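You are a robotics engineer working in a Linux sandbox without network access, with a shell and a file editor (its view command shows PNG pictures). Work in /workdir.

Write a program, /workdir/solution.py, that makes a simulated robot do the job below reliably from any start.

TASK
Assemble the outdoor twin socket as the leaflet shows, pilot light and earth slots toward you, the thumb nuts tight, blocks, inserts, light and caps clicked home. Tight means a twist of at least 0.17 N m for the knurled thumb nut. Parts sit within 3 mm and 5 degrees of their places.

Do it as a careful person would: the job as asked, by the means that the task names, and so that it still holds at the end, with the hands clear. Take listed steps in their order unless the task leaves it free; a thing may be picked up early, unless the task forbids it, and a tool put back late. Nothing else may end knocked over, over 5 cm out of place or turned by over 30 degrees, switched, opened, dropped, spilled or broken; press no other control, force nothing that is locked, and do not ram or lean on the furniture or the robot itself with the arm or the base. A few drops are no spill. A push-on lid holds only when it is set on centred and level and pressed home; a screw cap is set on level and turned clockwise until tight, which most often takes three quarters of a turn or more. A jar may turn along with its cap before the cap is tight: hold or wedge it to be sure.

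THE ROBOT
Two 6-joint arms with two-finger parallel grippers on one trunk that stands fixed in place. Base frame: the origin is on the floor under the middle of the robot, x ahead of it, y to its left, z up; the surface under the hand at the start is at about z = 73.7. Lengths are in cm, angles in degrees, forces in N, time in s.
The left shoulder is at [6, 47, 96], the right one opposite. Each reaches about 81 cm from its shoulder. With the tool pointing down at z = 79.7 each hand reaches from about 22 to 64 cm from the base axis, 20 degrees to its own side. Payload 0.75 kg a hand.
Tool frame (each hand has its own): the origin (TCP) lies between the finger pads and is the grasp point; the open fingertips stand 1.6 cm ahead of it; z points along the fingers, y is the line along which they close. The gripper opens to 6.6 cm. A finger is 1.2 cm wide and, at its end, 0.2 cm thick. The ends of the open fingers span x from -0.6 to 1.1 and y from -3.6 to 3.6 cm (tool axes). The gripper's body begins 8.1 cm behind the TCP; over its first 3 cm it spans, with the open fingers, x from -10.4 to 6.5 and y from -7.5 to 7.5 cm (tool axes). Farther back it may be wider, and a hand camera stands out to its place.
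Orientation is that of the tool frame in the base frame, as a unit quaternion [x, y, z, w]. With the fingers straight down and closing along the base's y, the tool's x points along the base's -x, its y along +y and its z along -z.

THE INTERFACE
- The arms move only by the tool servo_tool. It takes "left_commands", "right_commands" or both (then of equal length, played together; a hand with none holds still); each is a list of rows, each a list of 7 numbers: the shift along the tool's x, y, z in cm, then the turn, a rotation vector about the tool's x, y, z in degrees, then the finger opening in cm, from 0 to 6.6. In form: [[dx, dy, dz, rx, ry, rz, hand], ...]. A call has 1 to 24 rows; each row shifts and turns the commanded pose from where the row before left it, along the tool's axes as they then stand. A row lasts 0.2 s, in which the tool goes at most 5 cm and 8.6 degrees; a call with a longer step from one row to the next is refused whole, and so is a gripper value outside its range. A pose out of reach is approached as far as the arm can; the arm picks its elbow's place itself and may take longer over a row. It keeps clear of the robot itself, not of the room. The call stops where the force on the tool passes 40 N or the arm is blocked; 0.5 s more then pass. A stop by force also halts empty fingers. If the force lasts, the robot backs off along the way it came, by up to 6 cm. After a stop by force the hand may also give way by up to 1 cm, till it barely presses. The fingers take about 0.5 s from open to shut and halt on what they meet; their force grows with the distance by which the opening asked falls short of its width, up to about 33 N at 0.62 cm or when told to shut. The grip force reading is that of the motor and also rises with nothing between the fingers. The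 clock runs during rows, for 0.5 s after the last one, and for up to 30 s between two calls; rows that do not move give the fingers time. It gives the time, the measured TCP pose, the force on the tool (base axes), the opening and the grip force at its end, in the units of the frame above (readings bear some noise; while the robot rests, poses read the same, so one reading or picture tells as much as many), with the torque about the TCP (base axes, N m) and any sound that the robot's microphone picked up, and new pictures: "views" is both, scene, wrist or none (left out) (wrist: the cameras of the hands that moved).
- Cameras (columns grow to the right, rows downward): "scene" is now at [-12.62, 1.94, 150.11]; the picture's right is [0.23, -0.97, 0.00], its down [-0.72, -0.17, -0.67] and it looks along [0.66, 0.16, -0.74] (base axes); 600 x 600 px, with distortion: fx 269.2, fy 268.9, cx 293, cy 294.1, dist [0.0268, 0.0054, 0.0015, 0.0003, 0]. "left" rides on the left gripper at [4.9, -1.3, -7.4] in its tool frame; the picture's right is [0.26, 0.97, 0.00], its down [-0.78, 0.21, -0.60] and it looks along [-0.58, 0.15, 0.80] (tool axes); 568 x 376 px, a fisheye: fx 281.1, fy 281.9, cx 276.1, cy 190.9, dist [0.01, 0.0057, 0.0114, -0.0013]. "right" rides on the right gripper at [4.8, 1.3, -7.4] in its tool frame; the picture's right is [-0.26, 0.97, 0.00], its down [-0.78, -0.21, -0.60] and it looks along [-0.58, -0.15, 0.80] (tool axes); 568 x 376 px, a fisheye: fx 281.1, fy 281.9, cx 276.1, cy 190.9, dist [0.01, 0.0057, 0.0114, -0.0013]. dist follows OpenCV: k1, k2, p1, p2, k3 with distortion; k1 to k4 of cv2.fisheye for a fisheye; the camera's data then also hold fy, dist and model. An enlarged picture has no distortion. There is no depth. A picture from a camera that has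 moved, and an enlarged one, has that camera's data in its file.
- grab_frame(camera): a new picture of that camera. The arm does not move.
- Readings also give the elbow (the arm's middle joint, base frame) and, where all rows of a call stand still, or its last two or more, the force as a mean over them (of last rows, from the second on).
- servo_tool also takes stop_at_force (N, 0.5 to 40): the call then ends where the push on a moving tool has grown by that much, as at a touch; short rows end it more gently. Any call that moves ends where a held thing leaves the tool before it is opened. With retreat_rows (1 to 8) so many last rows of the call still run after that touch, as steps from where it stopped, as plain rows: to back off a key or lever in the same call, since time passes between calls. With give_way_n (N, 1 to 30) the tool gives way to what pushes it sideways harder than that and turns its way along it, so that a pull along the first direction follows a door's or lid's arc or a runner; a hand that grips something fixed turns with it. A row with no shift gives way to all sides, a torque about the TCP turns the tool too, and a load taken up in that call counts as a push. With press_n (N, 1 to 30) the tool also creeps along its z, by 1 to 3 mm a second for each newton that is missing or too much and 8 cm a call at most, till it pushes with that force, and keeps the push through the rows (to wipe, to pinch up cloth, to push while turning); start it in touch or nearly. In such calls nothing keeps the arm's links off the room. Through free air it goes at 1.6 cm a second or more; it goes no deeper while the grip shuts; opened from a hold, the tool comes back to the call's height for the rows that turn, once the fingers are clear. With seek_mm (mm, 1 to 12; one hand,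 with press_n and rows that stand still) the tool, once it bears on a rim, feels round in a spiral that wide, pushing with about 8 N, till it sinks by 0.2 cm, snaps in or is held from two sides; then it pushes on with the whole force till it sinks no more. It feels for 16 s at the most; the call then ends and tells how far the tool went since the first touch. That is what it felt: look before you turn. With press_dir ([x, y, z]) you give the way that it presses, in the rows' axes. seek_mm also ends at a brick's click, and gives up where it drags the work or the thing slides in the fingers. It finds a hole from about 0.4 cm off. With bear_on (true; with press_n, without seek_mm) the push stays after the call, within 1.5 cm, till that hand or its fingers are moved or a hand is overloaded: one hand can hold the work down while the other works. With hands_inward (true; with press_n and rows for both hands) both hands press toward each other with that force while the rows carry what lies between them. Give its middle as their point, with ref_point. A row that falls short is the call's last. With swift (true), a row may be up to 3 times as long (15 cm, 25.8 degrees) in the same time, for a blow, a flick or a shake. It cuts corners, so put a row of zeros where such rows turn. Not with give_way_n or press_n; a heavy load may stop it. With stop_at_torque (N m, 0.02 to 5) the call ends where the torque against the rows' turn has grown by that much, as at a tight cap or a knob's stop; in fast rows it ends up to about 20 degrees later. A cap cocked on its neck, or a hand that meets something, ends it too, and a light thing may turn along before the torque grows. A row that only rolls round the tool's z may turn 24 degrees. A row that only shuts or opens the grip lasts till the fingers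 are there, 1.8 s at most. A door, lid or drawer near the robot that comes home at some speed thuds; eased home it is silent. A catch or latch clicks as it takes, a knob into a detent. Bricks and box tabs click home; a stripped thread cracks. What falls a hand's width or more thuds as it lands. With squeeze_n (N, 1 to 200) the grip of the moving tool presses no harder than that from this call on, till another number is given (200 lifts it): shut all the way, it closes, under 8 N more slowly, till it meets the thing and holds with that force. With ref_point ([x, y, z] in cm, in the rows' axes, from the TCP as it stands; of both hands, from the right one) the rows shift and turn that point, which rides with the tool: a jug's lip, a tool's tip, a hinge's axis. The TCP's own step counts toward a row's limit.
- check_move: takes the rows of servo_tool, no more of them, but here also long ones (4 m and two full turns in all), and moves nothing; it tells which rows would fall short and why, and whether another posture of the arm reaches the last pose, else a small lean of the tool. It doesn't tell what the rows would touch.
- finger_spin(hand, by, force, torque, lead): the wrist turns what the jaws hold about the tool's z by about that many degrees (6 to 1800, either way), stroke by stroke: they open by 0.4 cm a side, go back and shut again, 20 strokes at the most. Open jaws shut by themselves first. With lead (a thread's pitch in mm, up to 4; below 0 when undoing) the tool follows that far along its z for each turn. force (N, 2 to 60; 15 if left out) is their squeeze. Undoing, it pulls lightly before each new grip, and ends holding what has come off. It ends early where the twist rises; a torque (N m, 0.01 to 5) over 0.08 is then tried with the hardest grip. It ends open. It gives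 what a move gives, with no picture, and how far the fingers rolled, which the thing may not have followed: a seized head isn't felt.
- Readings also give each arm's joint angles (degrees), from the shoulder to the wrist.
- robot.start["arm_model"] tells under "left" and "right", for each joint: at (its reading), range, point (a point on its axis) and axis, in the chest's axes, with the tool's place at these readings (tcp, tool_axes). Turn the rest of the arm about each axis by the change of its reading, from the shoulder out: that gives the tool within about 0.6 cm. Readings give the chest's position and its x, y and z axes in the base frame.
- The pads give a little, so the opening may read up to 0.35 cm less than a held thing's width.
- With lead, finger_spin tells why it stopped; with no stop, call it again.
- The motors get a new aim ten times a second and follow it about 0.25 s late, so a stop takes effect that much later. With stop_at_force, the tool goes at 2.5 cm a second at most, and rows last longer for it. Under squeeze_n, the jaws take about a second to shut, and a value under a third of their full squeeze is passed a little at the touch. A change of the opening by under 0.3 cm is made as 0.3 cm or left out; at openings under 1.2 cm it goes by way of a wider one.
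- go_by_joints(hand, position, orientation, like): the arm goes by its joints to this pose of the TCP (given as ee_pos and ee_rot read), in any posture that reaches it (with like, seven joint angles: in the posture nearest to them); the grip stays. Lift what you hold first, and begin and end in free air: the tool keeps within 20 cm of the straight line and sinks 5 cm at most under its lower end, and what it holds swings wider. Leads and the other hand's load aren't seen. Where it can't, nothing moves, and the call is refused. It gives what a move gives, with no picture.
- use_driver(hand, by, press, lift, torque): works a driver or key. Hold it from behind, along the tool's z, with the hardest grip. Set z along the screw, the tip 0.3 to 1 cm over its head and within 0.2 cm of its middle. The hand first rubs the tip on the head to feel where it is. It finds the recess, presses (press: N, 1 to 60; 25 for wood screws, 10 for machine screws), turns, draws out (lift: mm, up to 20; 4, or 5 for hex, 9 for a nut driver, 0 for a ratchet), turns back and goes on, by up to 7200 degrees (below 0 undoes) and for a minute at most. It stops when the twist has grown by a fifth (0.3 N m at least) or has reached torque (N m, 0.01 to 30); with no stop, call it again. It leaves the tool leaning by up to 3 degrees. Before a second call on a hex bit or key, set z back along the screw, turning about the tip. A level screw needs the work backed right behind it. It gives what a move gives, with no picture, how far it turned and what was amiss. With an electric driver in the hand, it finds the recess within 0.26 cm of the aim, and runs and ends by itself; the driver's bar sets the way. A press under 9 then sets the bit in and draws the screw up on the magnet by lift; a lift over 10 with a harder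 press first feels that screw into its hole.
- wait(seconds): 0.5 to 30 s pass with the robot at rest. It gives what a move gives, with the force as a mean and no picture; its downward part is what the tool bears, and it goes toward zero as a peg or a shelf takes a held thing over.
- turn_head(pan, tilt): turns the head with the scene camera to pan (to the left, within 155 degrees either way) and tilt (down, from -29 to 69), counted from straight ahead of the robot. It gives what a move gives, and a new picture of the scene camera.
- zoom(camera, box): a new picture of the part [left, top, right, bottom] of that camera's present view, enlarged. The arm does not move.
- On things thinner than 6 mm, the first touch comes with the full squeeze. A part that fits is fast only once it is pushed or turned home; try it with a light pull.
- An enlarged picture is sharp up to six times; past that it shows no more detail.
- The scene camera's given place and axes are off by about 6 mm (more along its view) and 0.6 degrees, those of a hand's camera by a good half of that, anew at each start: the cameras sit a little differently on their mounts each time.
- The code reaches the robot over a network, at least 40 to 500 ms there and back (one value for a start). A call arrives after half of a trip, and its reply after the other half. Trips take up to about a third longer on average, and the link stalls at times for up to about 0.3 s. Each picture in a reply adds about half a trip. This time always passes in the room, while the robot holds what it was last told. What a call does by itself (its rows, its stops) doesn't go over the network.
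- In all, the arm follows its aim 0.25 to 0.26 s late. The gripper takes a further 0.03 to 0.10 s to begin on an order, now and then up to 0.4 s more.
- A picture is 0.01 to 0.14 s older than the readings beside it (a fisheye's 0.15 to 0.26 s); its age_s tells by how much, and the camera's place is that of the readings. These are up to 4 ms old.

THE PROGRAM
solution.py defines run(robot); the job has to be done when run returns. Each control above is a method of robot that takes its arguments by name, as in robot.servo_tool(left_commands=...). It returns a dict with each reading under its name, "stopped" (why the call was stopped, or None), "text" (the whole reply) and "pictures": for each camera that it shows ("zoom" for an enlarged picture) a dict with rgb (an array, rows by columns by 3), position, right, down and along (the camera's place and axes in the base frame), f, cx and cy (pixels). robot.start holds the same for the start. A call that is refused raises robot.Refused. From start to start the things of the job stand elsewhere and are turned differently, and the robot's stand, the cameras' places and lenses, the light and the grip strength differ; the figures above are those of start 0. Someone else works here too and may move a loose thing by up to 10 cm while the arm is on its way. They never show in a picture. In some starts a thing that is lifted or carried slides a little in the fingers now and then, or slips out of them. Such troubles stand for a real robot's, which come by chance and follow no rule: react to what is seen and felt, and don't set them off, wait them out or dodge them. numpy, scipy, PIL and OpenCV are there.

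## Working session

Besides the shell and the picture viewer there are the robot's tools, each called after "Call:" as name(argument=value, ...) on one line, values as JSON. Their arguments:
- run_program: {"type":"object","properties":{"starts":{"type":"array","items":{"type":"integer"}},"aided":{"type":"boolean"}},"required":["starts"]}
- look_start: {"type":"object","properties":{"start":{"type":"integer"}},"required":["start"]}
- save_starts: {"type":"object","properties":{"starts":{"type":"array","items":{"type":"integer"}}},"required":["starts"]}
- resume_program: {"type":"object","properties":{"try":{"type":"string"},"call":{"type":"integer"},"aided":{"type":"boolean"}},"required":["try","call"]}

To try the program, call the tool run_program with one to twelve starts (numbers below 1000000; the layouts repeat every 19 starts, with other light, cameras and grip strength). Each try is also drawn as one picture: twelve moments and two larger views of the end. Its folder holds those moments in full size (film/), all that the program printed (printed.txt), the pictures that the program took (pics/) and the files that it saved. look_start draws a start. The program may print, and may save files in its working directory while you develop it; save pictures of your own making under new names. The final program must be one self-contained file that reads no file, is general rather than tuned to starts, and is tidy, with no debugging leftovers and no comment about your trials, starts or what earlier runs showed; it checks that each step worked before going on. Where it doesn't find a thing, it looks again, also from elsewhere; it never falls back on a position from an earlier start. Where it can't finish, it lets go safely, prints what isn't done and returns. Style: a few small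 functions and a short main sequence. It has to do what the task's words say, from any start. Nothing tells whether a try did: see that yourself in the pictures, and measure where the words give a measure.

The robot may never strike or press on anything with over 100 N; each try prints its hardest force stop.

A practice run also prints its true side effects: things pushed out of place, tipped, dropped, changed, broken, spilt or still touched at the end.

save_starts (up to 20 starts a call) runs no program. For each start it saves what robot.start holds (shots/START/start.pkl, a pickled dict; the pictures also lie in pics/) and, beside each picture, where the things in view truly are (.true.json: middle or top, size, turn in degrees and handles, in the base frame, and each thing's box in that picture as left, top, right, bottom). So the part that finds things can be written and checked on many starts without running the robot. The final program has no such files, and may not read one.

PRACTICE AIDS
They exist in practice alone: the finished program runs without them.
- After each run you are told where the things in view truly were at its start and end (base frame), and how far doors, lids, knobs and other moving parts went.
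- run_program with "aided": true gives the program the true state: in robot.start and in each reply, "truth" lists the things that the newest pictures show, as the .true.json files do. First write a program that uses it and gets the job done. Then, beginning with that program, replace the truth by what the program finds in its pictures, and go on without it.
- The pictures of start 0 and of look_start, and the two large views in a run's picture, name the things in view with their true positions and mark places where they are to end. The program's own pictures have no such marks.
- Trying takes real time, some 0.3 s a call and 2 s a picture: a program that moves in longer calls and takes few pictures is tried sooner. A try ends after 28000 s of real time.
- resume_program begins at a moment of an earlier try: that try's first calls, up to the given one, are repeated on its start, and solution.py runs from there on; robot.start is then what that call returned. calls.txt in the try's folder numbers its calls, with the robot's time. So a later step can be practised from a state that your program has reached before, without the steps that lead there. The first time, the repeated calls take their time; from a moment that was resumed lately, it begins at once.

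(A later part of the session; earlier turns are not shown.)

```bash
cd /workdir && cat src/a_geom.py src/b_kin.py src/c_view.py src/d_models.py
```

```text
import collections
import contextlib
import functools
import itertools
import os

os.environ.setdefault('OPENBLAS_NUM_THREADS', '1')

import cv2
import numpy as np
from scipy.spatial import ConvexHull, cKDTree
from scipy.spatial.transform import Rotation

cv2.setNumThreads(1)
norm, inv = np.linalg.norm, np.linalg.inv
X, Y, Z = np.eye(3)
SIGNS = (1, -1)


# ---------------------------------------------------------------- poses (4 x 4, cm)

def shift(*p):
    pose = np.eye(4)
    pose[:3, 3] = np.ravel(p)
    return pose


def twist(v):
    """Pose(s) from a shift in cm and a rotation vector in degrees."""
    rows = np.array(v, float).reshape(-1, 6)
    pose = np.zeros((len(rows), 4, 4))
    pose[:, :3, :3] = Rotation.from_rotvec(rows[:, 3:], degrees=True).as_matrix()
    pose[:, :3, 3], pose[:, 3, 3] = rows[:, :3], 1
    return pose.reshape(np.shape(v)[:-1] + (4, 4))


def untwist(pose):
    return np.concatenate([pose[..., :3, 3], Rotation.from_matrix(pose[..., :3, :3]).as_rotvec(degrees=True)], -1)


def turn(axis, degrees):
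    return twist(np.multiply.outer(degrees, np.r_[0, 0, 0, axis]))


def carry(pose, points):
    return np.asarray(points) @ np.swapaxes(pose[..., :3, :3], -1, -2) + pose[..., None, :3, 3]


def unit(v):
    return v / (norm(v, axis=-1, keepdims=True) + 1e-12)


def angle(a, b):
    return np.degrees(np.arccos(np.clip(np.sum(unit(a) * unit(b), -1), -1, 1)))


def adjoint(pose):
    """Maps a small twist of the frame `pose` to the same motion of its parent frame."""
    rot = pose[:3, :3]
    return np.block([[rot, np.radians(np.cross(pose[:3, 3], rot.T).T)], [0 * rot, rot]])


def doubt(sigmas, pose=np.eye(4)):
    """Covariance of a twist that has these deviations in the frame `pose`."""
    root = adjoint(pose) * sigmas
    return root @ root.T


def ring(radius, z=0., centre=(0, 0), n=24):
    a = (np.arange(n) + .5) * 2 * np.pi / n
    return np.c_[centre[0] + radius * np.cos(a), centre[1] + radius * np.sin(a), np.full(n, z)]


def rect(half_x, half_y, z=0., centre=(0, 0)):
    return np.array([[centre[0] + a * half_x, centre[1] + b * half_y, z] for a, b in ((1, 1), (-1, 1), (-1, -1), (1, -1))])


# ---------------------------------------------------------------- shapes

class Shape:
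    """Convex solids and the edges that a camera can see on them.

    An edge sample is a point, a tangent and a radius; with a radius it stands for a cylinder's outline."""

    def __init__(self, step):
        self.step, self.solids, self.corners = step, [], []
        self.edges = np.zeros((0, 7))

    def line(self, a, b, radius=0.):
        a, b = np.array(a, float), np.array(b, float)
        n = int(norm(b - a) / self.step + .987)
        points = a + np.outer((np.arange(n) + .5) / n, b - a)
        self.edges = np.r_[self.edges, np.c_[points, np.tile([*unit(b - a), radius], (n, 1))]]

    def loop(self, points):
        for a, b in zip(points, np.roll(points, 1, 0)):
            self.line(a, b)

    def circle(self, radius, z, centre=(0, 0), pose=np.eye(4)):
        points = ring(radius, z, centre, max(8, int(6.283 * radius / self.step)))
        along = unit(np.cross(Z, points - [*centre, z])) @ pose[:3, :3].T
        self.edges = np.r_[self.edges, np.c_[carry(pose, points), along, np.zeros(len(points))]]

    def hull(self, *points):
        points = np.vstack(points)
        self.corners.append(points)
        self.solids.append(np.unique(ConvexHull(points).equations.round(5) + 0., axis=0))

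    def brick(self, xs, ys, zs, edges=True):
        corners = np.array(list(itertools.product(xs, ys, zs)), float)
        self.hull(corners)
        for a, b in itertools.combinations(corners, 2):
            if edges and np.count_nonzero(a - b) == 1:
                self.line(a, b)

    def drum(self, radius, low, high, centre=(0, 0), rims=(0, 1)):
        self.hull(ring(radius, low, centre), ring(radius, high, centre))
        for rim in rims:
            self.circle(radius, (low, high)[rim], centre)
        for sign in SIGNS:
            self.line([*centre, low], [*centre, high], sign * radius)

    def add(self, other, pose=np.eye(4)):
        for corners in other.corners:
            self.hull(carry(pose, corners))
        points, along, radius = np.split(other.edges[::max(int(self.step / other.step), 1)], (3, 6), axis=1)
        self.edges = np.r_[self.edges, np.c_[carry(pose, points), along @ pose[:3, :3].T, radius]]
        return self

    def distance(self, points):
        """How far the points lie outside the shape at least; below zero inside it."""
        return np.min([(points @ planes[:, :3].T + planes[:, 3]).max(-1) for planes in self.solids], 0)

    def fuse(self):
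        """Drops the edges where solids meet flush."""
        along = self.edges[:, None, 3:6]
        across = unit(np.cross(along, np.where(abs(along[..., 2:]) > .9, X, Z)))
        around = ring(.04, n=8)
        probes = self.edges[:, None, :3] + across * around[:, :1] + np.cross(along, across) * around[:, 1:2]
        self.edges = self.edges[((self.distance(probes) < 0).sum(1) % 4 > 0) | (self.edges[:, 6] != 0)]

    def outline(self, eye):
        """Edge points and tangents for an eye at this place."""
        points, along, radius = self.edges[:, :3], self.edges[:, 3:6], self.edges[:, 6:]
        side = np.cross(along, eye - points)
        lean = np.clip(abs(radius) / (norm(side, axis=1, keepdims=True) + 1e-9), 0, 1)
        side = unit(side)
        return points + radius * np.sqrt(1 - lean ** 2) * side + abs(radius) * lean * np.cross(side, along), along

    def hides(self, eye, points, grow=-.012):
        """Which of the points this shape covers, seen from the eye."""
        hidden = np.zeros(len(points), bool)
        for planes in self.solids:
            here, there = (planes[:, :3] @ p.T + planes[:, 3:] - grow for p in (points, eye[None]))
            near = ~hidden & ~((here > 0) & (there > 0)).any(0)
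            if near.any():
                rate = there - here[:, near] + 1e-12
                cut = -here[:, near] / rate
                hidden[near] = np.where(rate < 0, cut, 0).max(0).clip(0) < np.where(rate > 0, cut, 1).min(0).clip(None, 1)
        return hidden


# ---------------------------------------------------------------- the arms' geometry

SHOULDER = {'left': np.array([6., 47, 96]), 'right': np.array([6., -47, 96])}
UPPER_ARM, FOREARM, HAND, ELBOW_SET = 30.585, 30., 19.97, 11.227
JOINT_AXES = (Z, Y, Y, X, Y, X)
LINKS = (np.eye(4), turn(Y, ELBOW_SET) @ shift(UPPER_ARM * Z) @ turn(Y, -90 - ELBOW_SET), shift(FOREARM * X),
         np.eye(4), np.eye(4), shift(HAND * X) @ turn(Y, 90))


def forward(side, joints):
    """Tool pose at these joint angles, and the tool's twist for a degree of each joint."""
    pose, screws = shift(SHOULDER[side]), []
    for value, axis, link in zip(joints, JOINT_AXES, LINKS):
        screws.append(adjoint(pose)[:, 3:] @ axis)
        pose = pose @ turn(axis, value) @ link
    return pose, adjoint(inv(pose)) @ np.array(screws).T


def joints_for(side, pose):
    """Joint angles (elbow up and never straight, wrist not flipped) for one tool pose or many."""
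    wrist = pose[..., :3, 3] - HAND * pose[..., :3, 2] - SHOULDER[side]
    reach = norm(wrist, axis=-1)
    bend = np.arccos(np.clip((reach ** 2 - UPPER_ARM ** 2 - FOREARM ** 2) / (2 * UPPER_ARM * FOREARM), -1, .94))
    lean = np.arccos(wrist[..., 2] / reach) - np.arctan2(FOREARM * np.sin(bend), UPPER_ARM + FOREARM * np.cos(bend))
    waist, lean, bend = np.degrees([np.arctan2(wrist[..., 1], wrist[..., 0]), lean, bend])
    m = turn(Y, 90 - lean - bend) @ turn(Z, -waist) @ pose @ turn(Y, -90)
    hand = np.degrees([np.arctan2(m[..., 1, 0], -m[..., 2, 0]), np.arccos(m[..., 0, 0].clip(-1, 1)),
                       np.arctan2(m[..., 0, 1], m[..., 0, 2])])
    return np.stack([waist, lean - ELBOW_SET, bend + ELBOW_SET, *hand], -1)


# ---------------------------------------------------------------- seeing

# Of `count` edge samples the share `match` lies on edges of the picture; `proof` counts each such edge only once.
Fit = collections.namedtuple('Fit', 'pose info match score count proof')
NUDGE = 1e-3
NUDGES = twist(NUDGE * np.eye(6))
RNG = np.random.default_rng(0)


def direction_bins(normals):
    return np.round(np.arctan2(normals[..., 1], normals[..., 0]) * 8 / np.pi).astype(int) % 8


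def shares(pixels, normals, miss, pitch):
    """Samples that have found the same piece of an edge share it, and the nearest gets the most."""
    found, claim = pixels + miss[:, None] * normals, 1 / (1 + miss ** 2)
    apart, rivals = cKDTree(found).query(found, 12)
    normals, across = normals[:, None], np.stack([found[rivals] - found[:, None], normals[rivals]])
    beside, parallel = abs((across * normals).sum(-1))
    return claim / ((1 - apart / pitch).clip(0) * (beside < 1.5) * (parallel > .9) * claim[rivals]).sum(1)


class View:
    """An enlarged (pinhole) picture with its camera's pose, and the fitting of shapes to it."""

    def __init__(self, picture, pose, covers=()):
        self.rgb, self.pose, self.covers = picture['rgb'], pose, list(covers)
        self.f, self.centre = picture['f'], np.array([picture['cx'], picture['cy']]) - .5
        self.size = np.array(self.rgb.shape[1::-1])
        self.tone = cv2.GaussianBlur(self.rgb.astype(np.float32), (0, 0), .9)
        self.maps, self.explained = {}, np.zeros(self.rgb.shape[:2], np.uint8)

    def pixels(self, points):
        """Where points that are given in the camera's frame show."""
        return points[..., :2] / np.maximum(points[..., 2:], .1) * self.f + self.centre

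    def project(self, points):
        return self.pixels(carry(inv(self.pose), points))

    def from_above(self, point, radius, scale):
        """What the camera would show round this point if it faced down, at so many pixels to the cm."""
        pose, half = shift(self.pose[:3, 3]) @ DOWN, int(radius * scale)
        x, y, z = scale * carry(inv(pose), [point])[0]
        lens = lambda f, cx, cy: np.array([[f, 0, cx], [0, f, cy], [0, 0, 1]])
        warp = lens(z, half - x, half - y) @ (inv(pose) @ self.pose)[:3, :3] @ inv(lens(self.f, *self.centre))
        rgb = cv2.GaussianBlur(self.rgb, (0, 0), .3 * self.f / norm([x, y, z]))
        rgb = cv2.warpPerspective(rgb, warp, (2 * half, 2 * half), borderMode=cv2.BORDER_REPLICATE)
        return View(dict(rgb=rgb, f=z, cx=half - x + .5, cy=half - y + .5), pose)

    def likeness(self, colour):
        """Which pixels have this colour."""
        if colour not in self.maps:
            hue, saturation, value = cv2.split(cv2.cvtColor(self.tone, cv2.COLOR_RGB2HSV))
            least = colour[2] * np.where(value > 235, .35, 1)
            self.maps[colour] = ((abs((hue - colour[0] + 180) % 360 - 180) < colour[1] + 2 / (saturation + .001))
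                                 & (saturation >= least) & (saturation <= colour[3]) & (value > 25))
        return self.maps[colour]

    def explain(self, shape, pose):
        """Marks a thing as known: it covers what is behind it, and its edges are no sign of anything else."""
        points, along, _ = self.visible(shape, pose)
        strokes = np.stack([self.project(carry(pose, points + a * shape.step / 2 * along)) for a in SIGNS], 1)
        cv2.polylines(self.explained, list(strokes.round().astype(np.int32)), False, 1, 4)
        self.covers.append((shape, pose, -.1))

    def on_plane(self, pixels, height):
        pixels = np.atleast_2d(pixels)
        rays = np.c_[(pixels - self.centre) / self.f, np.ones(len(pixels))] @ self.pose[:3, :3].T
        return self.pose[:3, 3] + rays * (height - self.pose[2, 3]) / rays[:, 2:]

    def shows(self, points):
        """Which points are in the picture and not covered by something else."""
        pixels = self.project(points)
        shown = ((pixels > 4) & (pixels < self.size - 5)).all(1)
        shown[shown] = self.explained[tuple(pixels[shown, ::-1].round().astype(int).T)] == 0
        for shape, pose, grow in self.covers:
            back = inv(pose)
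            shown[shown] = ~shape.hides((back @ self.pose)[:3, 3], carry(back, points[shown]), grow)
        return shown

    def visible(self, shape, pose):
        eye = (inv(pose) @ self.pose)[:3, 3]
        points, along = shape.outline(eye)
        keep = norm(np.cross(along, unit(points - eye)), axis=1) > .25
        keep[keep] = ~shape.hides(eye, points[keep])
        keep[keep] = self.shows(carry(pose, points[keep]))
        return points[keep], along[keep], keep

    def trace(self, pose, points, along):
        """Pixels and normals of edge samples, and how far each moves along its normal with a twist of the shape."""
        seen = inv(self.pose) @ pose
        pixels = self.pixels(carry(seen, points))
        normals = unit(self.pixels(carry(seen, points + .01 * along)) - pixels) @ [[0, 1], [-1, 0]]
        moved = self.pixels(carry(seen @ NUDGES, points)) - pixels
        return pixels, normals, (moved * normals).sum(-1).T / NUDGE

    def edge_map(self, blur):
        """For eight directions, how much of an edge lies near each pixel."""
        if 0 not in self.maps:
            gx, gy = (cv2.Sobel(np.sqrt(self.tone + 12), cv2.CV_32F, *order, scale=2.25) for order in ((1, 0), (0, 1)))
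            cos, sin = (cv2.GaussianBlur(m.sum(2), (0, 0), 1) for m in (gx * gx - gy * gy, 2 * gx * gy))
            power = np.hypot(cos, sin) + 1e-6
            gain = 1 / (power + 3.) * (.6 + .4 * power / (power + 150.))
            self.maps[0] = [(gain * (2 * (cos * np.cos(a) + sin * np.sin(a)) - power)).clip(0).astype(np.float32)
                            for a in np.arange(8) * np.pi / 4]
        if blur not in self.maps:
            reach = np.ones((2 * int(blur / 2) + 1,) * 2, np.uint8)
            self.maps[blur] = np.array([cv2.convertScaleAbs(cv2.GaussianBlur(cv2.dilate(m, reach), (0, 0), blur / 2), alpha=255)
                                        for m in self.maps[0]])
        return self.maps[blur]

    def support(self, pixels, normals, blur):
        """Mean edge strength (0 to 1) under these samples."""
        spots = np.clip(pixels + .5, 0, self.size - 1).astype(int)
        return self.edge_map(blur)[direction_bins(normals), spots[..., 1], spots[..., 0]].mean(-1) / 255

    def search(self, shape, guess, cov, tries=1500):
        """Draws poses round the guess and narrows down on those whose edges lie on the picture's."""
        points, along, _ = self.visible(shape, guess)
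        if len(points) < 12:
            return []
        pick = np.linspace(0, len(points) - 1, min(len(points), 160)).astype(int)
        points = points[pick]
        _, normals, slope = self.trace(guess, points, along[pick])
        root = np.linalg.cholesky(cov)
        _, gain, axes = np.linalg.svd(slope @ root / np.sqrt(len(points)), full_matrices=False)
        root = root @ axes.T
        draws, width = np.zeros((1, 6)), 1.2
        for blur in (12, 12, 6, 6, 3, 3):
            fresh = draws[RNG.integers(len(draws), size=tries)] + width * RNG.normal(size=(tries, 6))
< truncated lines 324-325 >
...@ twist(draws @ root.T)
            score = self.support(self.pixels(carry(inv(self.pose) @ poses, points)), normals, blur)
            best = np.argsort(.002 * (draws ** 2).sum(1) - score)[:tries // 60]
            draws, poses, width = draws[best], poses[best], np.minimum(.35 * blur / (gain + 1e-9), .6)
        return [poses[0], poses[np.argmax(norm((draws - draws[0]) * gain, axis=1))]]

    def offsets(self, pixels, normals, reach):
        """Distance from each sample to the likeliest edge along its normal, and that edge's contrast."""
        steps = np.arange(-2 * reach - 3, 2 * reach + 4) / 2
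        spots = pixels[:, None] + normals[:, None] * steps[:, None]
        aside = 1.5 * normals[:, None] @ [[0, 1], [-1, 0]]
        left, mid, right = (cv2.remap(self.tone, (spots + k * aside).astype(np.float32), None, cv2.INTER_CUBIC,
                                      borderMode=cv2.BORDER_REPLICATE) for k in (-1, 0, 1))
        profile = (left + mid + right) / 3
        rise = norm(profile[:, 2:] - profile[:, :-2], axis=2)
        before, peak, after = rise[:, :-2], rise[:, 1:-1], rise[:, 2:]
        contrast = (peak - norm(right - left, axis=2)[:, 2:-2] / 2).clip(0) * (peak >= before) * (peak >= after)
        contrast *= 9 / np.sqrt(profile[:, 2:-2].mean(2).clip(0) + 12)
        best = np.arange(len(pixels)), np.argmax(contrast / (contrast + 8) * np.exp(-(steps[2:-2] / reach) ** 2), 1)
        fine = .25 * (after[best] - before[best]) / np.maximum(2 * peak[best] - before[best] - after[best], 1e-6)
        return steps[2:-2][best[1]] + fine.clip(-.5, .5), contrast[best]

    def refine(self, shape, pose, guess, cov):
        """Least squares on the edges, held to the guess by its covariance."""
        prior = inv(cov)
        for k, reach in enumerate((6, 5, 4, 3, 3, 2, 2)):
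            if k in (0, 3):
                points, along, _ = self.visible(shape, pose)
            if len(points) < 12:
                return Fit(guess, 0 * prior, 0., 0., 0, 0.)
            pixels, normals, slope = self.trace(pose, points, along)
            miss, contrast = self.offsets(pixels, normals, reach)
            clear, step = contrast ** 2 / (contrast ** 2 + 2.), np.zeros(6)
            share = shares(pixels, normals, miss, shape.step * self.f / norm((pose - self.pose)[:3, 3]))
            for scale in (reach, reach / 2, reach / 4):
                weight = share * clear ** 3 / (1 + ((miss - slope @ step) / scale) ** 2) ** 2
                info = slope.T @ (slope * weight[:, None]) / (.25 + .01 * weight.sum())
                pull = slope.T @ (weight * miss) / (.25 + .01 * weight.sum())
                step = np.linalg.solve(info + prior, pull + prior @ untwist(inv(pose) @ guess))
            pose = pose @ twist(step)
        hits, away = clear * np.exp(-((miss - slope @ step) / 1.5) ** 2), untwist(inv(pose) @ guess)
        odds = hits - .002 * away @ prior @ away
        return Fit(pose, info, hits.mean(), odds.mean(), len(points), max((odds - .15) @ share, 0))

    def locate(self, shape, guess, cov, tries=1500):
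        nearest, *others = (self.refine(shape, start, guess, cov) for start in [guess, *self.search(shape, guess, cov, tries)])
        return better(nearest, others, .02)


def better(fit, others, margin):
    """The first fit, unless the picture speaks for another more by this share."""
    best = max([fit, *others], key=lambda other: other.proof)
    return best if best.proof > fit.proof * (1 + margin) else fit


# ---------------------------------------------------------------- the kit, in the frame of the box

BOX_TOP, STUD_TOP, FLOOR, RAILS, TABLE = 5.8, 7.53, .41, 1.2, -1.
PLATE, BOSS_TOP, FLANGE, COLLAR, DECK = .8, 1.98, 2.46, 1.14, 7.1
STUDS = [(a * 4.1, b * 7.6) for a, b in ((-1, 1), (1, -1), (1, 1), (-1, -1))]
SEATS = {'blue': 0., 'red': 4.4, 'green': -4.4}
BOSSES, LIGHT_HOLE, STAND = [(0, -3), (0, 3)], (-3.6, 0), (-6, -29)
MAT = np.array([(-19.3, -35.8), (13.2, 35.8)])
TIP = np.array([.32, 0, 1.6])
DOWN, HEADINGS = turn(Y, 180), turn(Z, np.arange(0, 360, 15))


def box_shape():
    s = Shape(.45)
    s.brick((-5, 5), (-8.5, 8.5), (0, FLOOR))
    for a in SIGNS:
        s.brick((a * 5, a * 4.69), (-8.5, 8.5), (FLOOR, BOX_TOP))
        s.brick((-1.24, 1.24), (a * 8.5, a * 8.19), (FLOOR, 3.))
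        for b in SIGNS:
            s.brick((a * 1.24, a * 4.69), (b * 8.5, b * 8.19), (FLOOR, BOX_TOP))
            s.brick((a * 3.19, a * 4.69), (b * 6.69, b * 8.19), (FLOOR, BOX_TOP))
    s.fuse()
    s.edges = s.edges[s.edges[:, 2] > np.where(abs(s.edges[:, 0]) < 1.3, 2.9, BOX_TOP - .01)]
    for stud in STUDS:
        s.drum(.235, BOX_TOP, STUD_TOP, stud)
    for y in SEATS.values():
        s.loop(rect(1.155, 1.66, 1.12, (0, y)))
        s.loop(rect(.745, 1.24, FLOOR + .02, (0, y)))
        s.circle(.79, FLOOR + .02, (2.295, y))
        for a in SIGNS:
            s.brick((a * 1.155, a * .95), (y - 1.66, y + 1.66), (FLOOR, 1.12), False)
            s.brick((-1.155, 1.155), (y + a * 1.66, y + a * 1.45), (FLOOR, 1.12), False)
    return s


def jig_shape():
    """The mat with the box's stops, the rails and the light's stand."""
    s = Shape(.7)
    s.brick(*MAT.T, (TABLE, 0), False)
    s.loop(rect(*np.ptp(MAT, axis=0) / 2, 0, MAT.mean(0)))
    s.brick(STAND[0] + 1.5 * np.array(SIGNS), STAND[1] + 1.5 * np.array(SIGNS), (0, 1.2))
    for a in SIGNS:
        s.brick((-16.45, 11.5), (24 + a * 5.3, 24 + a * 6.3), (0, 1.12))
        s.brick((-2.5, 2.5), (a * 8.6, a * 9.8), (0, 1.13))
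        for b in SIGNS:
            s.brick((a * 5.08, a * 6.3), (b * 5.4, b * 8.2), (0, 1.13))
    return s


def back_shape():
    """The corner behind the rails, which the hands keep out of."""
    s = Shape(1)
    s.brick((15.5, 45), (13, 60), (TABLE, 10), False)
    return s


def body_shape():
    """The plate that carries the arms, in the base frame, with the margin that the robot keeps from it."""
    s = Shape(1)
    s.brick((-10, 18.2), (-62, 62), (80, 84.7), False)
    return s


def leaflet_shape():
    s = Shape(1)
    s.hull(rect(8, 22.3, 0, (7.4, 0)), rect(.5, 22.3, 26.5, (15, 0)))
    return s


def block_shape():
    s = Shape(.15)
    s.brick((-.8, .8), (-1.3, 1.3), (.1, 2.37))
    s.hull(rect(.7, 1.2), rect(.8, 1.3, .1))
    s.loop(rect(.8, 1.3, 2.04))
    for y in (-.835, 0, .835):
        s.circle(.35, 2.4, (0, y))
        s.circle(.28, 2.4, (0, y))
        for a, radius in itertools.product(SIGNS, (.177, .254)):
            s.circle(radius, 0, pose=shift(a * .8, y, 1.3) @ turn(Y, 90))
    return s


def grommet_shape():
    s = Shape(.15)
    for a in SIGNS:
        s.brick((a * .185, a * .55), (-1.6, 1.6), (0, 3.08))
    s.brick((-.185, .185), (-1.2, 1.2), (.3, 3.08))
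    s.fuse()
    return s


def gasket_shape():
    s = Shape(.35)
    for a in SIGNS:
        s.brick((a * 4.99, a * 4.3), (-6.7, 6.7), (0, .5))
        s.brick((-3.2, 3.2), (a * 8.48, a * 7.8), (0, .5))
        for b in SIGNS:
            s.brick((a * 4.99, a * 3.2), (b * 8.48, b * 6.7), (0, .5))
    s.fuse()
    for stud in STUDS:
        s.circle(.293, .5, stud)
    return s


def panel_shape():
    s, rims = Shape(.3), [rect(5, 8.49), rect(5, 8.49, PLATE - .16), rect(4.84, 8.33, PLATE)]
    s.hull(*rims)
    for rim in rims:
        s.loop(rim)
    for stud in STUDS:
        s.circle(.3, PLATE, stud)
    for x, y in BOSSES:
        s.drum(2.4, PLATE, BOSS_TOP - .12, (x, y), rims=[0])
        s.circle(2.38, BOSS_TOP, (x, y))
        s.loop(rect(1.39, 1.71, BOSS_TOP, (x, y)))
        for a in SIGNS:
            s.line((-1.39, y + a * 1.6, BOSS_TOP - .12), (1.39, y + a * 1.6, BOSS_TOP - .12))
    for radius in (1.045, .82, .606):
        s.circle(radius, PLATE + .02, LIGHT_HOLE)
    return s


def nut_shape():
    s = Shape(.13)
    s.drum(1.06, .4, 1.28)
    s.drum(.6, 0, .4)
    s.circle(.28, 1.3)
    s.circle(.28, 0)
    return s


def insert_shape():
    s = Shape(.2)
    s.drum(2.3, FLANGE, 3.38)
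    s.brick((-1.4, 1.4), (-1.6, 1.6), (.16, FLANGE))
    s.hull(rect(1.24, 1.44), rect(1.4, 1.6, .16))
    s.step = .1
    s.loop(rect(.375, .105, 3.38, (-.57, 0)))
    for a in SIGNS:
        s.loop(carry(shift(.57, a * .7, 3.38) @ turn(Z, -30 * a), rect(.385, .105)))
        for y in (-.86, 0, .86):
            s.circle(.22, 0, pose=shift(a * 1.4, y, .82) @ turn(Y, 90))
    return s


def light_shape():
    s = Shape(.1)
    s.drum(.495, .12, COLLAR)
    s.drum(.8, COLLAR, 1.6)
    s.drum(.735, 1.6, 2.2)
    s.hull(ring(.395), ring(.495, .12))
    s.hull(ring(.735, 2.2), ring(.54, 2.45), ring(.1, 2.58))
    return s


def cap_shape():
    s = Shape(.3)
    s.drum(2.83, 0, 2.45)
    s.hull(ring(2.83, 2.45), ring(2.745, 2.55))
    for radius, z in ((2.745, 2.55), (2.83, 1.53), (2.83, 2.19)):
        s.circle(radius, z)
    return s


def finger_section(opening, depth):
    """Corners of both fingers, this far behind their ends."""
    xs, ys = (.82 + .198 * depth, -.175 - .356 * depth), (.098 * depth, .17 + .443 * min(depth, 5.8))
    return np.array([[(xs[i], a * (opening / 2 + ys[k]), TIP[2] - depth) for i, k in ((0, 0), (1, 0), (1, 1), (0, 1))]
                     for a in SIGNS])


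@functools.cache
def fingers_shape(opening):
    s = Shape(.15)
    for a, end, middle, root in zip(SIGNS, *(finger_section(opening, depth) for depth in (0, 4.9, 7.5))):
        s.hull(end, middle)
        s.hull(middle, root)
        s.brick((-2.6, 3.), (a * (opening / 2 + .55), a * (opening / 2 + 2.75)), (-5.8, -4.5), False)
        s.loop(end)
        for k in range(3):
            s.line(end[k - 1], middle[k - 1])
    return s


@functools.cache
def hand_points(side, opening):
    """Points on the fingers, and on the hand's rail, camera, bracket and wrist."""
    sections = np.concatenate([finger_section(opening, depth) for depth in (0, .5, 1, 1.6, 2.3, 3, 3.8, 4.6, 5.4, 6.2, 7)])
    fingers = np.concatenate([sections, (sections[:, :2] + sections[:, :1:-1]) / 2, sections[:, 2:].mean(1, keepdims=True)], 1)
    bulges = [(2.65, a * (opening / 2 + y), -5.3) for a in SIGNS for y in (.6, 2.7)]
    camera = turn(Z, -15 if side == 'left' else 15) @ shift(5.05, 0, -7.4) @ turn(Y, -37)
    body = [*((a * (2.8 - .14 * abs(y)), y, -7.7) for a in (-1, 0, 1) for y in np.linspace(-7.5, 7.5, 11)),
            *carry(camera, [*rect(.75, .75, -.3), *rect(.75, .75, -1.8)]),
            *((x, y, z) for x, z in ((-6.3, -11.5), (-8.1, -10.6), (-9.9, -9.8), (-11, -12.3)) for y in (-2.3, -.8, .8, 2.3)),
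            *ring(3.4, -13, n=8), *ring(3.6, -17, n=8), *ring(4.5, -22, n=8)]
    return np.r_[fingers.reshape(-1, 3), bulges], np.array(body)


class Kind:
    """A sort of part: how it looks, how it can lie and where it can be pinched.

    A pinch is a frame whose y is the closing line, with the part's width along it."""

    def __init__(self, name, shape, colour, rests, pinches, folds, swing=180, painted_above=-1, stands=True, field=0):
        self.name, self.shape, self.colour = name, shape, colour
        self.twins = turn(Z, np.arange(folds) * 360 / folds)
        self.points = np.r_[np.vstack(shape.corners), shape.edges[::3, :3]]
        self.painted = self.points[self.points[:, 2] > painted_above]
        self.middle = (self.points.min(0) + self.points.max(0)) / 2
        self.radius, self.height = norm(self.points - self.middle, axis=1).max(), self.points[:, 2].max()
        self.lookalikes = shift(self.middle) @ [turn(axis, a) for axis in (X, Z) for a in (90, 180, 270)] @ shift(-self.middle)
        self.field = field or self.radius + 3      # the radius that a close-up of it takes in
        self.attitudes = np.concatenate([turn(Z, np.arange(0, 360 / (1 if tilt % 180 else folds), 15)) @ turn(axis, tilt)
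                                         for axis, tilt in [(Y, 0)] + rests])
        lying = [turn(*rest) @ twin for rest in rests[:1] for twin in self.twins[::max(folds // 4, 1)]]
        self.stops = np.concatenate([HEADINGS[::2] @ way for way in [np.eye(4)] * stands + lying])
        tilts = np.arange(-swing, swing + 1, 6 if len(pinches) > 9 else 3)
        tips = twist([[*(.25 * np.sin(np.radians(tilt)) ** 4 * Z - TIP), 0, 0, 0] for tilt in tilts])
        swings = (turn(Y, tilts)[:, None] @ turn(Z, [0, 180]) @ DOWN @ tips[:, None]).reshape(-1, 4, 4)
        self.grasps = np.concatenate([frame @ swings for frame, _ in pinches])
        self.widths = np.repeat([width for _, width in pinches], len(swings))


def across(z, *widths, centre=(0, 0)):
    """Pinches at height z, evenly spread round the part's axis."""
    return [(shift(*centre, z) @ turn(Z, 180 * k / len(widths)), width) for k, width in enumerate(widths)]


BOX, JIG, LEAFLET, BACK, BODY = box_shape(), jig_shape(), leaflet_shape(), back_shape(), body_shape()
BOX_ON_JIG = Shape(JIG.step).add(BOX).add(JIG)
ANY_FACE = [(Y, 90), (X, 90), (Y, 180)]
# A colour is a hue, its tolerance, the least and the greatest saturation, and the share of the part that has it.
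BLOCKS = {name: Kind(f'{name} block', block_shape(), (hue, 18, .35, 1, .65), ANY_FACE, across(1.35, 2.6, 1.6), 2)
          for name, hue in (('red', 350), ('blue', 197), ('green', 154))}
GROMMET = Kind('grommet', grommet_shape(), (0, 360, 0, .3, .7), ANY_FACE, across(2., 3.2, 1.1), 2)
GASKET = Kind('gasket', gasket_shape(), (15, 15, .4, 1, .001), [],
              [(shift(x, y, -.05) @ turn(Z, 90 * (abs(x) > 4)), .7) for a in SIGNS for x, y in ((a * 4.65, 0), (0, a * 8.15))], 2, 42)
PANEL = Kind('panel', panel_shape(), (236, 14, .4, 1, .4), [],
             across(1.15, 2.7) + [pinch for boss in BOSSES for pinch in across(1.25, *[4.9] * 8, centre=boss)[2:6]], 1, 27)
NUT = Kind('nut', nut_shape(), (43, 21, .35, 1, .6), [(Y, 90), (Y, 180)], across(.65, *[2.2] * 12), 24, field=7)
INSERT = Kind('insert', insert_shape(), (0, 360, 0, .45, .7), [(Y, 68), (Y, -68), (X, 73), (X, -73), (Y, 180)],
              across(2.72, *[4.6] * 12), 1)
LIGHT = Kind('light', light_shape(), (0, 16, .45, 1, .5), [(Y, 90)], across(1.65, *[1.55] * 12), 24,
             painted_above=1.59, stands=False)
CAP = Kind('cap', cap_shape(), (0, 360, 0, .3, .7), [(Y, 90), (Y, 180)], across(1.3, *[5.7] * 12), 24)

# A step puts a part at its goal; the part first meets its seat when it is `entry` above that.
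Step = collections.namedtuple('Step', 'kind goal entry clicks')
STEPS = [*(Step(BLOCKS[colour], shift(0, y, FLOOR), .71, True) for colour, y in SEATS.items()),
         *(Step(GROMMET, shift(0, a * 8.345, 2.7) @ turn(Z, 90), 3.1, False) for a in SIGNS),
         Step(GASKET, shift(0, 0, BOX_TOP), STUD_TOP - BOX_TOP, False),
         Step(PANEL, shift(0, 0, DECK - PLATE), STUD_TOP - DECK + PLATE, False),
         *(Step(NUT, shift(*stud, DECK), .52, False) for stud in STUDS),
         *(Step(INSERT, shift(*boss, DECK - PLATE + BOSS_TOP - FLANGE), FLANGE, True) for boss in BOSSES),
         Step(LIGHT, shift(*LIGHT_HOLE, DECK - COLLAR), COLLAR, True),
         *(Step(CAP, shift(*boss, DECK + .04), 2.15, True) for boss in BOSSES)]
```

```bash
cd /workdir && cat src/e_find.py src/f_arm.py
```

```text
# ---------------------------------------------------------------- finding loose parts

RESTING, PROPPED = (.3, .3, .12, .5, .5, 6), (.3, .3, .3, 10, 10, 6)


def levels(*points):
    """The heights at which a part may rest at these places."""
    heights = set()
    for x, y, _ in points:
        if abs(x) < 5 and abs(y) < 8.5:
            heights |= {FLOOR, DECK, DECK - PLATE + BOSS_TOP}
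        elif (abs((x, y) - MAT.mean(0)) < np.ptp(MAT, axis=0) / 2 + .3).all():
            heights |= {0., RAILS * (abs(y - 24) < 6.3)}
        else:
            heights |= {TABLE}
    return sorted(heights)


def middle_of(kind, pose):
    return carry(pose, [kind.middle])[..., 0, :]


def foot_of(kind, pose):
    """The place under the middle of a part, level with its lowest point."""
    return np.r_[middle_of(kind, pose)[:2], carry(pose, kind.points)[:, 2].min()]


def laid(kind, attitude, place):
    """Pose(s) of a part in this attitude with its middle over a place and its lowest point level with it."""
    pose = attitude.copy()
    pose[..., :3, 3] += place - middle_of(kind, pose)
    pose[..., 2, 3] += place[2] - carry(pose, kind.points)[..., 2].min(-1)
    return pose


def leeway(kind, pose, sigmas):
    """Covariance for a part that may be off by these deviations about its middle, along the axes of the jig."""
    return doubt(sigmas, inv(pose) @ shift(middle_of(kind, pose)))


def colour_probes(view, kind, pose):
    """Pixels that should have the part's colour (weights above zero) and pixels that should not."""
    rim = view.project(carry(pose, kind.painted))
    rim = rim[np.argmax(rim @ ring(1, n=12)[:, :2].T, 0)]
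    rim = np.r_[rim, (rim + np.roll(rim, 1, 0)) / 2][::2]
    pixels = np.concatenate([rim.mean(0) + share * (rim - rim.mean(0)) for share in (.45, .8, 1.4)])
    return pixels, np.repeat([.5, .5, -1. * (kind.colour[2] > 0)], len(rim)) / len(rim) / kind.colour[4]


def weigh(view, kind, fit):
    """The fit, scored by how much of the picture speaks for it."""
    pixels, weights = colour_probes(view, kind, fit.pose)
    columns, rows = np.clip(pixels, 0, view.size - 1).astype(int).T
    shown = view.shows(view.on_plane(pixels, middle_of(kind, fit.pose)[2]))
    tinted = np.clip(np.where(shown, view.likeness(kind.colour)[rows, columns], .5 * (weights > 0)) @ weights, 0, 1)
    score = (fit.score * tinted - .2) * np.sqrt(fit.count / len(kind.shape.edges))
    return fit._replace(score=score - .02 * (fit.pose[2, 2] < -.7))


def seat_fit(view, kind, guess):
    """Fits a loose part near the guess, lying flat unless the picture shows it propped up."""
    fit = lambda pose, sigmas: weigh(view, kind, view.locate(kind.shape, pose, leeway(kind, pose, sigmas), 300))
    foot, ray = foot_of(kind, guess), view.pose[:3, 3] - middle_of(kind, guess)
    rises = [z - foot[2] for z in levels(*foot + ring(1, n=4)) if abs(z - foot[2]) < 1.5] or [0]
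    resting = max((fit(shift(ray * rise / ray[2]) @ guess, RESTING) for rise in rises),
                  key=lambda way: way.score - .02 * norm(way.pose[:3, 3] - guess[:3, 3]))
    propped = fit(resting.pose, PROPPED)
    if propped.score > resting.score + .05 and propped.proof > 1.1 * resting.proof:
        return propped._replace(score=propped.score - .05)
    return resting


def rough_matches(view, kind, place, radius):
    """Slides the outline of each way that the part can lie over the picture; gives the best scores and poses."""
    scale = max(22 / kind.radius, 5)
    centre, n = place + kind.middle[2] * Z, int(radius * scale)
    top = view.from_above(centre, radius + 2 * kind.radius, scale)
    tint = top.likeness(kind.colour)
    if tint.sum() < 100:
        return []
    grid = (np.indices((48, 48))[::-1].reshape(2, -1).T + .5) * top.size / 48
    shown = cv2.resize(view.shows(top.on_plane(grid, centre[2] + .5)).reshape(48, 48).astype(np.float32), top.size)
    shown = cv2.erode(shown, np.ones((3, 3)))
    edges, found = (top.edge_map(3) / np.float32(255) - .25) * shown, []
    window = lambda image, u, v: image[v - n:v + n:2, u - n:u + n:2]
    whole = lambda pixels: np.clip(pixels + .5, n, top.size - n).astype(int)
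    for pose in laid(kind, kind.attitudes, place):
        points, along, _ = top.visible(kind.shape, pose)
        pick = np.linspace(0, len(points) - 1, 60).astype(int)
        pixels, normals, _ = top.trace(pose, points[pick], along[pick])
        score = np.mean([window(edges[k], *at) for k, at in zip(direction_bins(normals), whole(pixels))], 0)
        probes, weights = colour_probes(top, kind, pose)
        tinted = np.tensordot(weights, [window(tint, *at) for at in whole(probes)], 1)
        score *= np.sqrt(len(points) / len(kind.shape.edges)) * tinted.clip(0, 1)
        for _ in range(3):
            v, u = np.unravel_index(score.argmax(), score.shape)
            found.append((score[v, u], shift((n - 2 * u) / scale, (2 * v - n) / scale, 0) @ pose))
            score[max(v - 8, 0):v + 9, max(u - 8, 0):u + 9] = 0
    return found


def same_place(kind, a, b):
    return norm(middle_of(kind, a) - middle_of(kind, b)) < kind.radius


def same_attitude(kind, a, b, within):
    return norm(untwist(inv(a) @ b @ kind.twins)[:, 3:], axis=1).min() < within


def spot(kind, sights, places, ways):
    """Fits at the likeliest places within these (view, place, radius), in several ways at each; the best first."""
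    rough = [(score, pose, view) for view, place, radius in sights for score, pose in rough_matches(view, kind, place, radius)]
    groups = []
    for score, pose, view in sorted(rough, key=lambda match: -match[0]):
        group = next((g for g in groups if same_place(kind, pose, g[0][1])), None)
        if group is None and len(groups) < places and score > .05:
            groups.append([(view, pose)])
        elif group and len(group) < ways and not any(same_attitude(kind, pose, other, 25) for _, other in group):
            group.append((view, pose))
    return sorted((seat_fit(view, kind, pose) for group in groups for view, pose in group), key=lambda fit: -fit.score)


def find_leaflet(view):
    """Pose of the leaflet: its foot and sides are a step from dark to bright."""
    poses = twist([(x, y, TABLE, 0, 0, yaw) for x in np.arange(14, 30, .4) for y in range(-22, 4) for yaw in range(-14, 15)])
    bright, step = view.tone.mean(2), 0
    for a in SIGNS:
        foot = [(.15 * a, y, .4 * a) for y in range(-20, 21, 2)]
        sides = [(.58 * z, b * (21 - .7 * a), z) for b in SIGNS for z in range(1, 7)]
        u, v = np.moveaxis(np.clip(view.project(carry(poses, foot + sides)), 0, view.size - 1).astype(int), -1, 0)
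        step = step + a * bright[v, u] * (1 if a > 0 else 1.15)
    return poses[step.clip(-10, 30).sum(1).argmax()]


# ---------------------------------------------------------------- cameras and arms

FRICTION = np.array([.28, .75, .28, .05, 0, .1])      # degrees by which a sliding joint trails its command
TRUST = np.array([.7, .6, .45, .5, .35, .6])      # the share of a joint's miss that will show again in the next move
STIFFNESS = np.array([175., 350, 350, 87, 175, 48])      # N cm per degree
OPEN = 6.6


class Setback(Exception):
    """A step did not come off; the part is looked for and taken anew."""


class Blocked(Setback):
    """The hand has met something that was not known to be there."""


TROUBLE = (Setback, ValueError)      # the latter comes of a picture that nothing can be fitted to


def picture_pose(picture):
    pose = shift(picture['position'])
    pose[:3, :3] = Rotation.from_matrix(np.array([picture[k] for k in ('right', 'down', 'along')]).T).as_matrix()
    return pose


def enlarge(robot, camera, point, radius):
    """Enlarged picture of a ball round a point that is given in the camera's frame."""
    lens = robot.start['pictures'][camera]
    off_axis = np.radians(angle(point, Z))
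    middle = unit(point[:2]) * (off_axis if lens['model'] == 'fisheye' else np.tan(off_axis)) * lens['f']
    size = np.array(lens['rgb'].shape[1::-1])
    half = np.clip(lens['f'] * np.arctan(radius / norm(point)), size[0] / 12, min(size[1] / 2 - 1, lens['f'] * .7))
    middle = np.clip(middle + [lens['cx'], lens['cy']], half, size - half)
    return robot.zoom(camera=camera, box=[int(v) for v in (*(middle - half), *(middle + half))])['pictures']['zoom']


class Arm:
    """One arm, commanded in joint angles and calibrated against the jig."""

    def __init__(self, robot, side):
        self.robot, self.side, self.opening, self.clicked = robot, side, OPEN, False
        self.tried = []      # tool poses at which the fingers have closed in this step
        self.signs = np.array([-1, 1, 1, -1, 1, -1]) if side == 'left' else np.ones(6)
        self.read(robot.start)
        self.command = self.joints.copy()
        self.given_mount = inv(forward(side, self.joints)[0]) @ picture_pose(robot.start['pictures'][side])
        self.rest = joints_for(side, shift(SHOULDER[side] * [1, 1.35, 1] + [19, 0, 10]) @ DOWN)
        self.set_base(np.eye(4))

    def set_base(self, base):
        """Begins the calibration anew, from this guess of the robot's base in the frame of the jig."""
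        self.base, self.offsets, self.mount = base, np.zeros(6), self.given_mount
        self.cov = np.diag(np.array([1.5, 1.5, 1.5, .1, .1, 1, 1.5, 1, 1, 3, 3, 3, .4, .4, .6, .4, .4, .4]) ** 2)

    def read(self, reply):
        get = lambda name: np.array(reply[f'{self.side}_{name}'], float)
        joints = np.delete(get('joint angles'), 2) * self.signs
        pose, slope = forward(self.side, joints)
        miss = (get('ee_pos') - pose[:3, 3]) @ pose[:3, :3]
        self.joints = joints + slope[:3].T @ np.linalg.solve(slope[:3] @ slope[:3].T + .04 * np.eye(3), miss)
        self.width, self.reply = float(get('width')), reply
        self.force, self.torque = get('force'), get('ft_torque')
        heard = reply['text'].partition('heard')[2].partition('\n')[0]
        self.clicked = (self.clicked or 'snap' in heard or 'click' in heard) and 'pop' not in heard
        DEV.setdefault('trace', []).append((self.side, DEV['robot'] and DEV['robot'].n, getattr(self, 'command', joints).copy(), self.joints, self.force, self.torque))  # DEV

    def pose_at(self, joints):
        return self.base @ forward(self.side, joints + self.offsets)[0]

    @property
    def pose(self):
        return self.pose_at(self.joints)

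    @property
    def resting(self):
        return abs(self.joints - self.rest).max() < 8

    def joints_at(self, pose):
        return joints_for(self.side, inv(self.base) @ pose) - self.offsets

    def camera_at(self, joints):
        """The camera's pose and its twist for each unit of the calibration; with no joints, in the tool's frame."""
        if joints is None:
            return self.mount, np.c_[np.zeros((6, 12)), adjoint(self.mount)]
        tool, slope = forward(self.side, joints + self.offsets)
        tool = self.base @ tool
        return tool @ self.mount, np.c_[np.eye(6), adjoint(tool) @ slope, adjoint(tool @ self.mount)]

    def learn(self, view, fit, joints, sag=0.):
        """Takes in a sighting of the box or the fingers: a Kalman step on base, joint zeros and camera mount.

        A tilt of about `sag` degrees round the point in view is put down to the posture."""
        noise = (inv(fit.info + 1e-3 * np.eye(6)) + doubt([.02] * 3 + [.05] * 3, inv(fit.pose) @ view.pose)
                 + doubt([0, 0, 0, sag, sag, 0], inv(fit.pose) @ shift(view.point)))
        base, offsets, mount, change = self.base, self.offsets, self.mount, np.zeros(18)
        for _ in range(3):
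            camera, slope = self.camera_at(joints)
            gain = self.cov @ slope.T @ inv(slope @ self.cov @ slope.T + noise)
            change = gain @ (slope @ change - untwist(camera @ inv(view.pose) @ fit.pose))
            self.base, self.offsets, self.mount = twist(change[:6]) @ base, offsets + change[6:12], mount @ twist(change[12:])
        self.cov = self.cov - gain @ slope @ self.cov + np.diag((.05 * change) ** 2)

    def look(self, point, radius):
        picture = enlarge(self.robot, self.side, carry(inv(self.pose @ self.mount), [point])[0], radius)
        joints = joints_for(self.side, picture_pose(picture) @ inv(self.given_mount))
        pose, slope = self.camera_at(joints)
        view = View(picture, pose, [(fingers_shape(round(self.width, 1)), pose @ inv(self.mount), .12)])
        view.point, view.joints, view.cov = point, joints, slope @ self.cov @ slope.T
        return view

    def play(self, commands, pace=1., **options):
        """Sends these joint commands as rows, with more rows between them where they lie far apart."""
        rows, pose = [], forward(self.side, self.command)[0]
        for goal in commands:
            steps = 2
            while steps > 1:
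                speed = forward(self.side, self.command)[1] @ (goal - self.command)
                steps = np.ceil(max(norm(speed[:3]) / 5, norm(speed[3:]) / 15, abs(goal - self.command).max() / 15) / pace + 1e-9)
                self.command = self.command + (goal - self.command) / steps
                last, pose = pose, forward(self.side, self.command)[0]
                rows.append([*map(float, untwist(inv(last) @ pose).round(6)), float(self.opening)])
        for k in range(0, len(rows), 24):
            try:
                self.read(self.robot.servo_tool(**{f'{self.side}_commands': rows[k:k + 24], 'swift': pace > .55, **options}))
                trouble = self.reply['stopped'] or 'out of reach' * ('out of reach' in self.reply['text'])
            except self.robot.Refused as refusal:
                trouble = f'refused: {refusal}'
            if trouble:
                self.command = self.joints.copy()
                raise Setback(trouble)

    def lead(self, path):
        """Commands that pull the joints along this path against their friction."""
        last, ahead, commands = self.joints, 0, []
        for joints in path:
            moves = abs(joints - last) > FRICTION / 8
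            ahead, last = np.where(moves, np.sign(joints - last) * FRICTION, ahead), np.where(moves, joints, last)
            commands.append(last + ahead)
        return commands

    def move(self, path, pace=.8, trust=TRUST):
        """Follows a path of joint angles; where the arm comes to rest corrects the next move."""
        self.play(self.lead([*path, path[-1]]), pace)
        self.command = self.command + trust * np.clip(self.joints - path[-1], -1.2, 1.2)

    def line_to(self, pose):
        start = self.pose
        way = untwist(inv(start) @ pose)
        return self.joints_at(start @ twist(np.linspace(0 * way, way, 2 + int(norm(way[:3]) / 1.5))[1:]))

    def slide(self, pose, pace=.25, trust=TRUST):
        self.move(self.line_to(pose), pace, trust)

    def grip(self, opening):
        self.opening = min(opening, OPEN)
        self.play([self.command] * 3, .5, squeeze_n=200)

    def release(self, opening):
        """Stops pushing, opens the fingers and draws them up."""
        self.play([self.joints], .3)
        log('   limp', carry(self.pose, [TIP])[0], self.force, self.torque)  # DEV
        self.grip(opening)
        self.slide(above(self.pose, 3.5))
```

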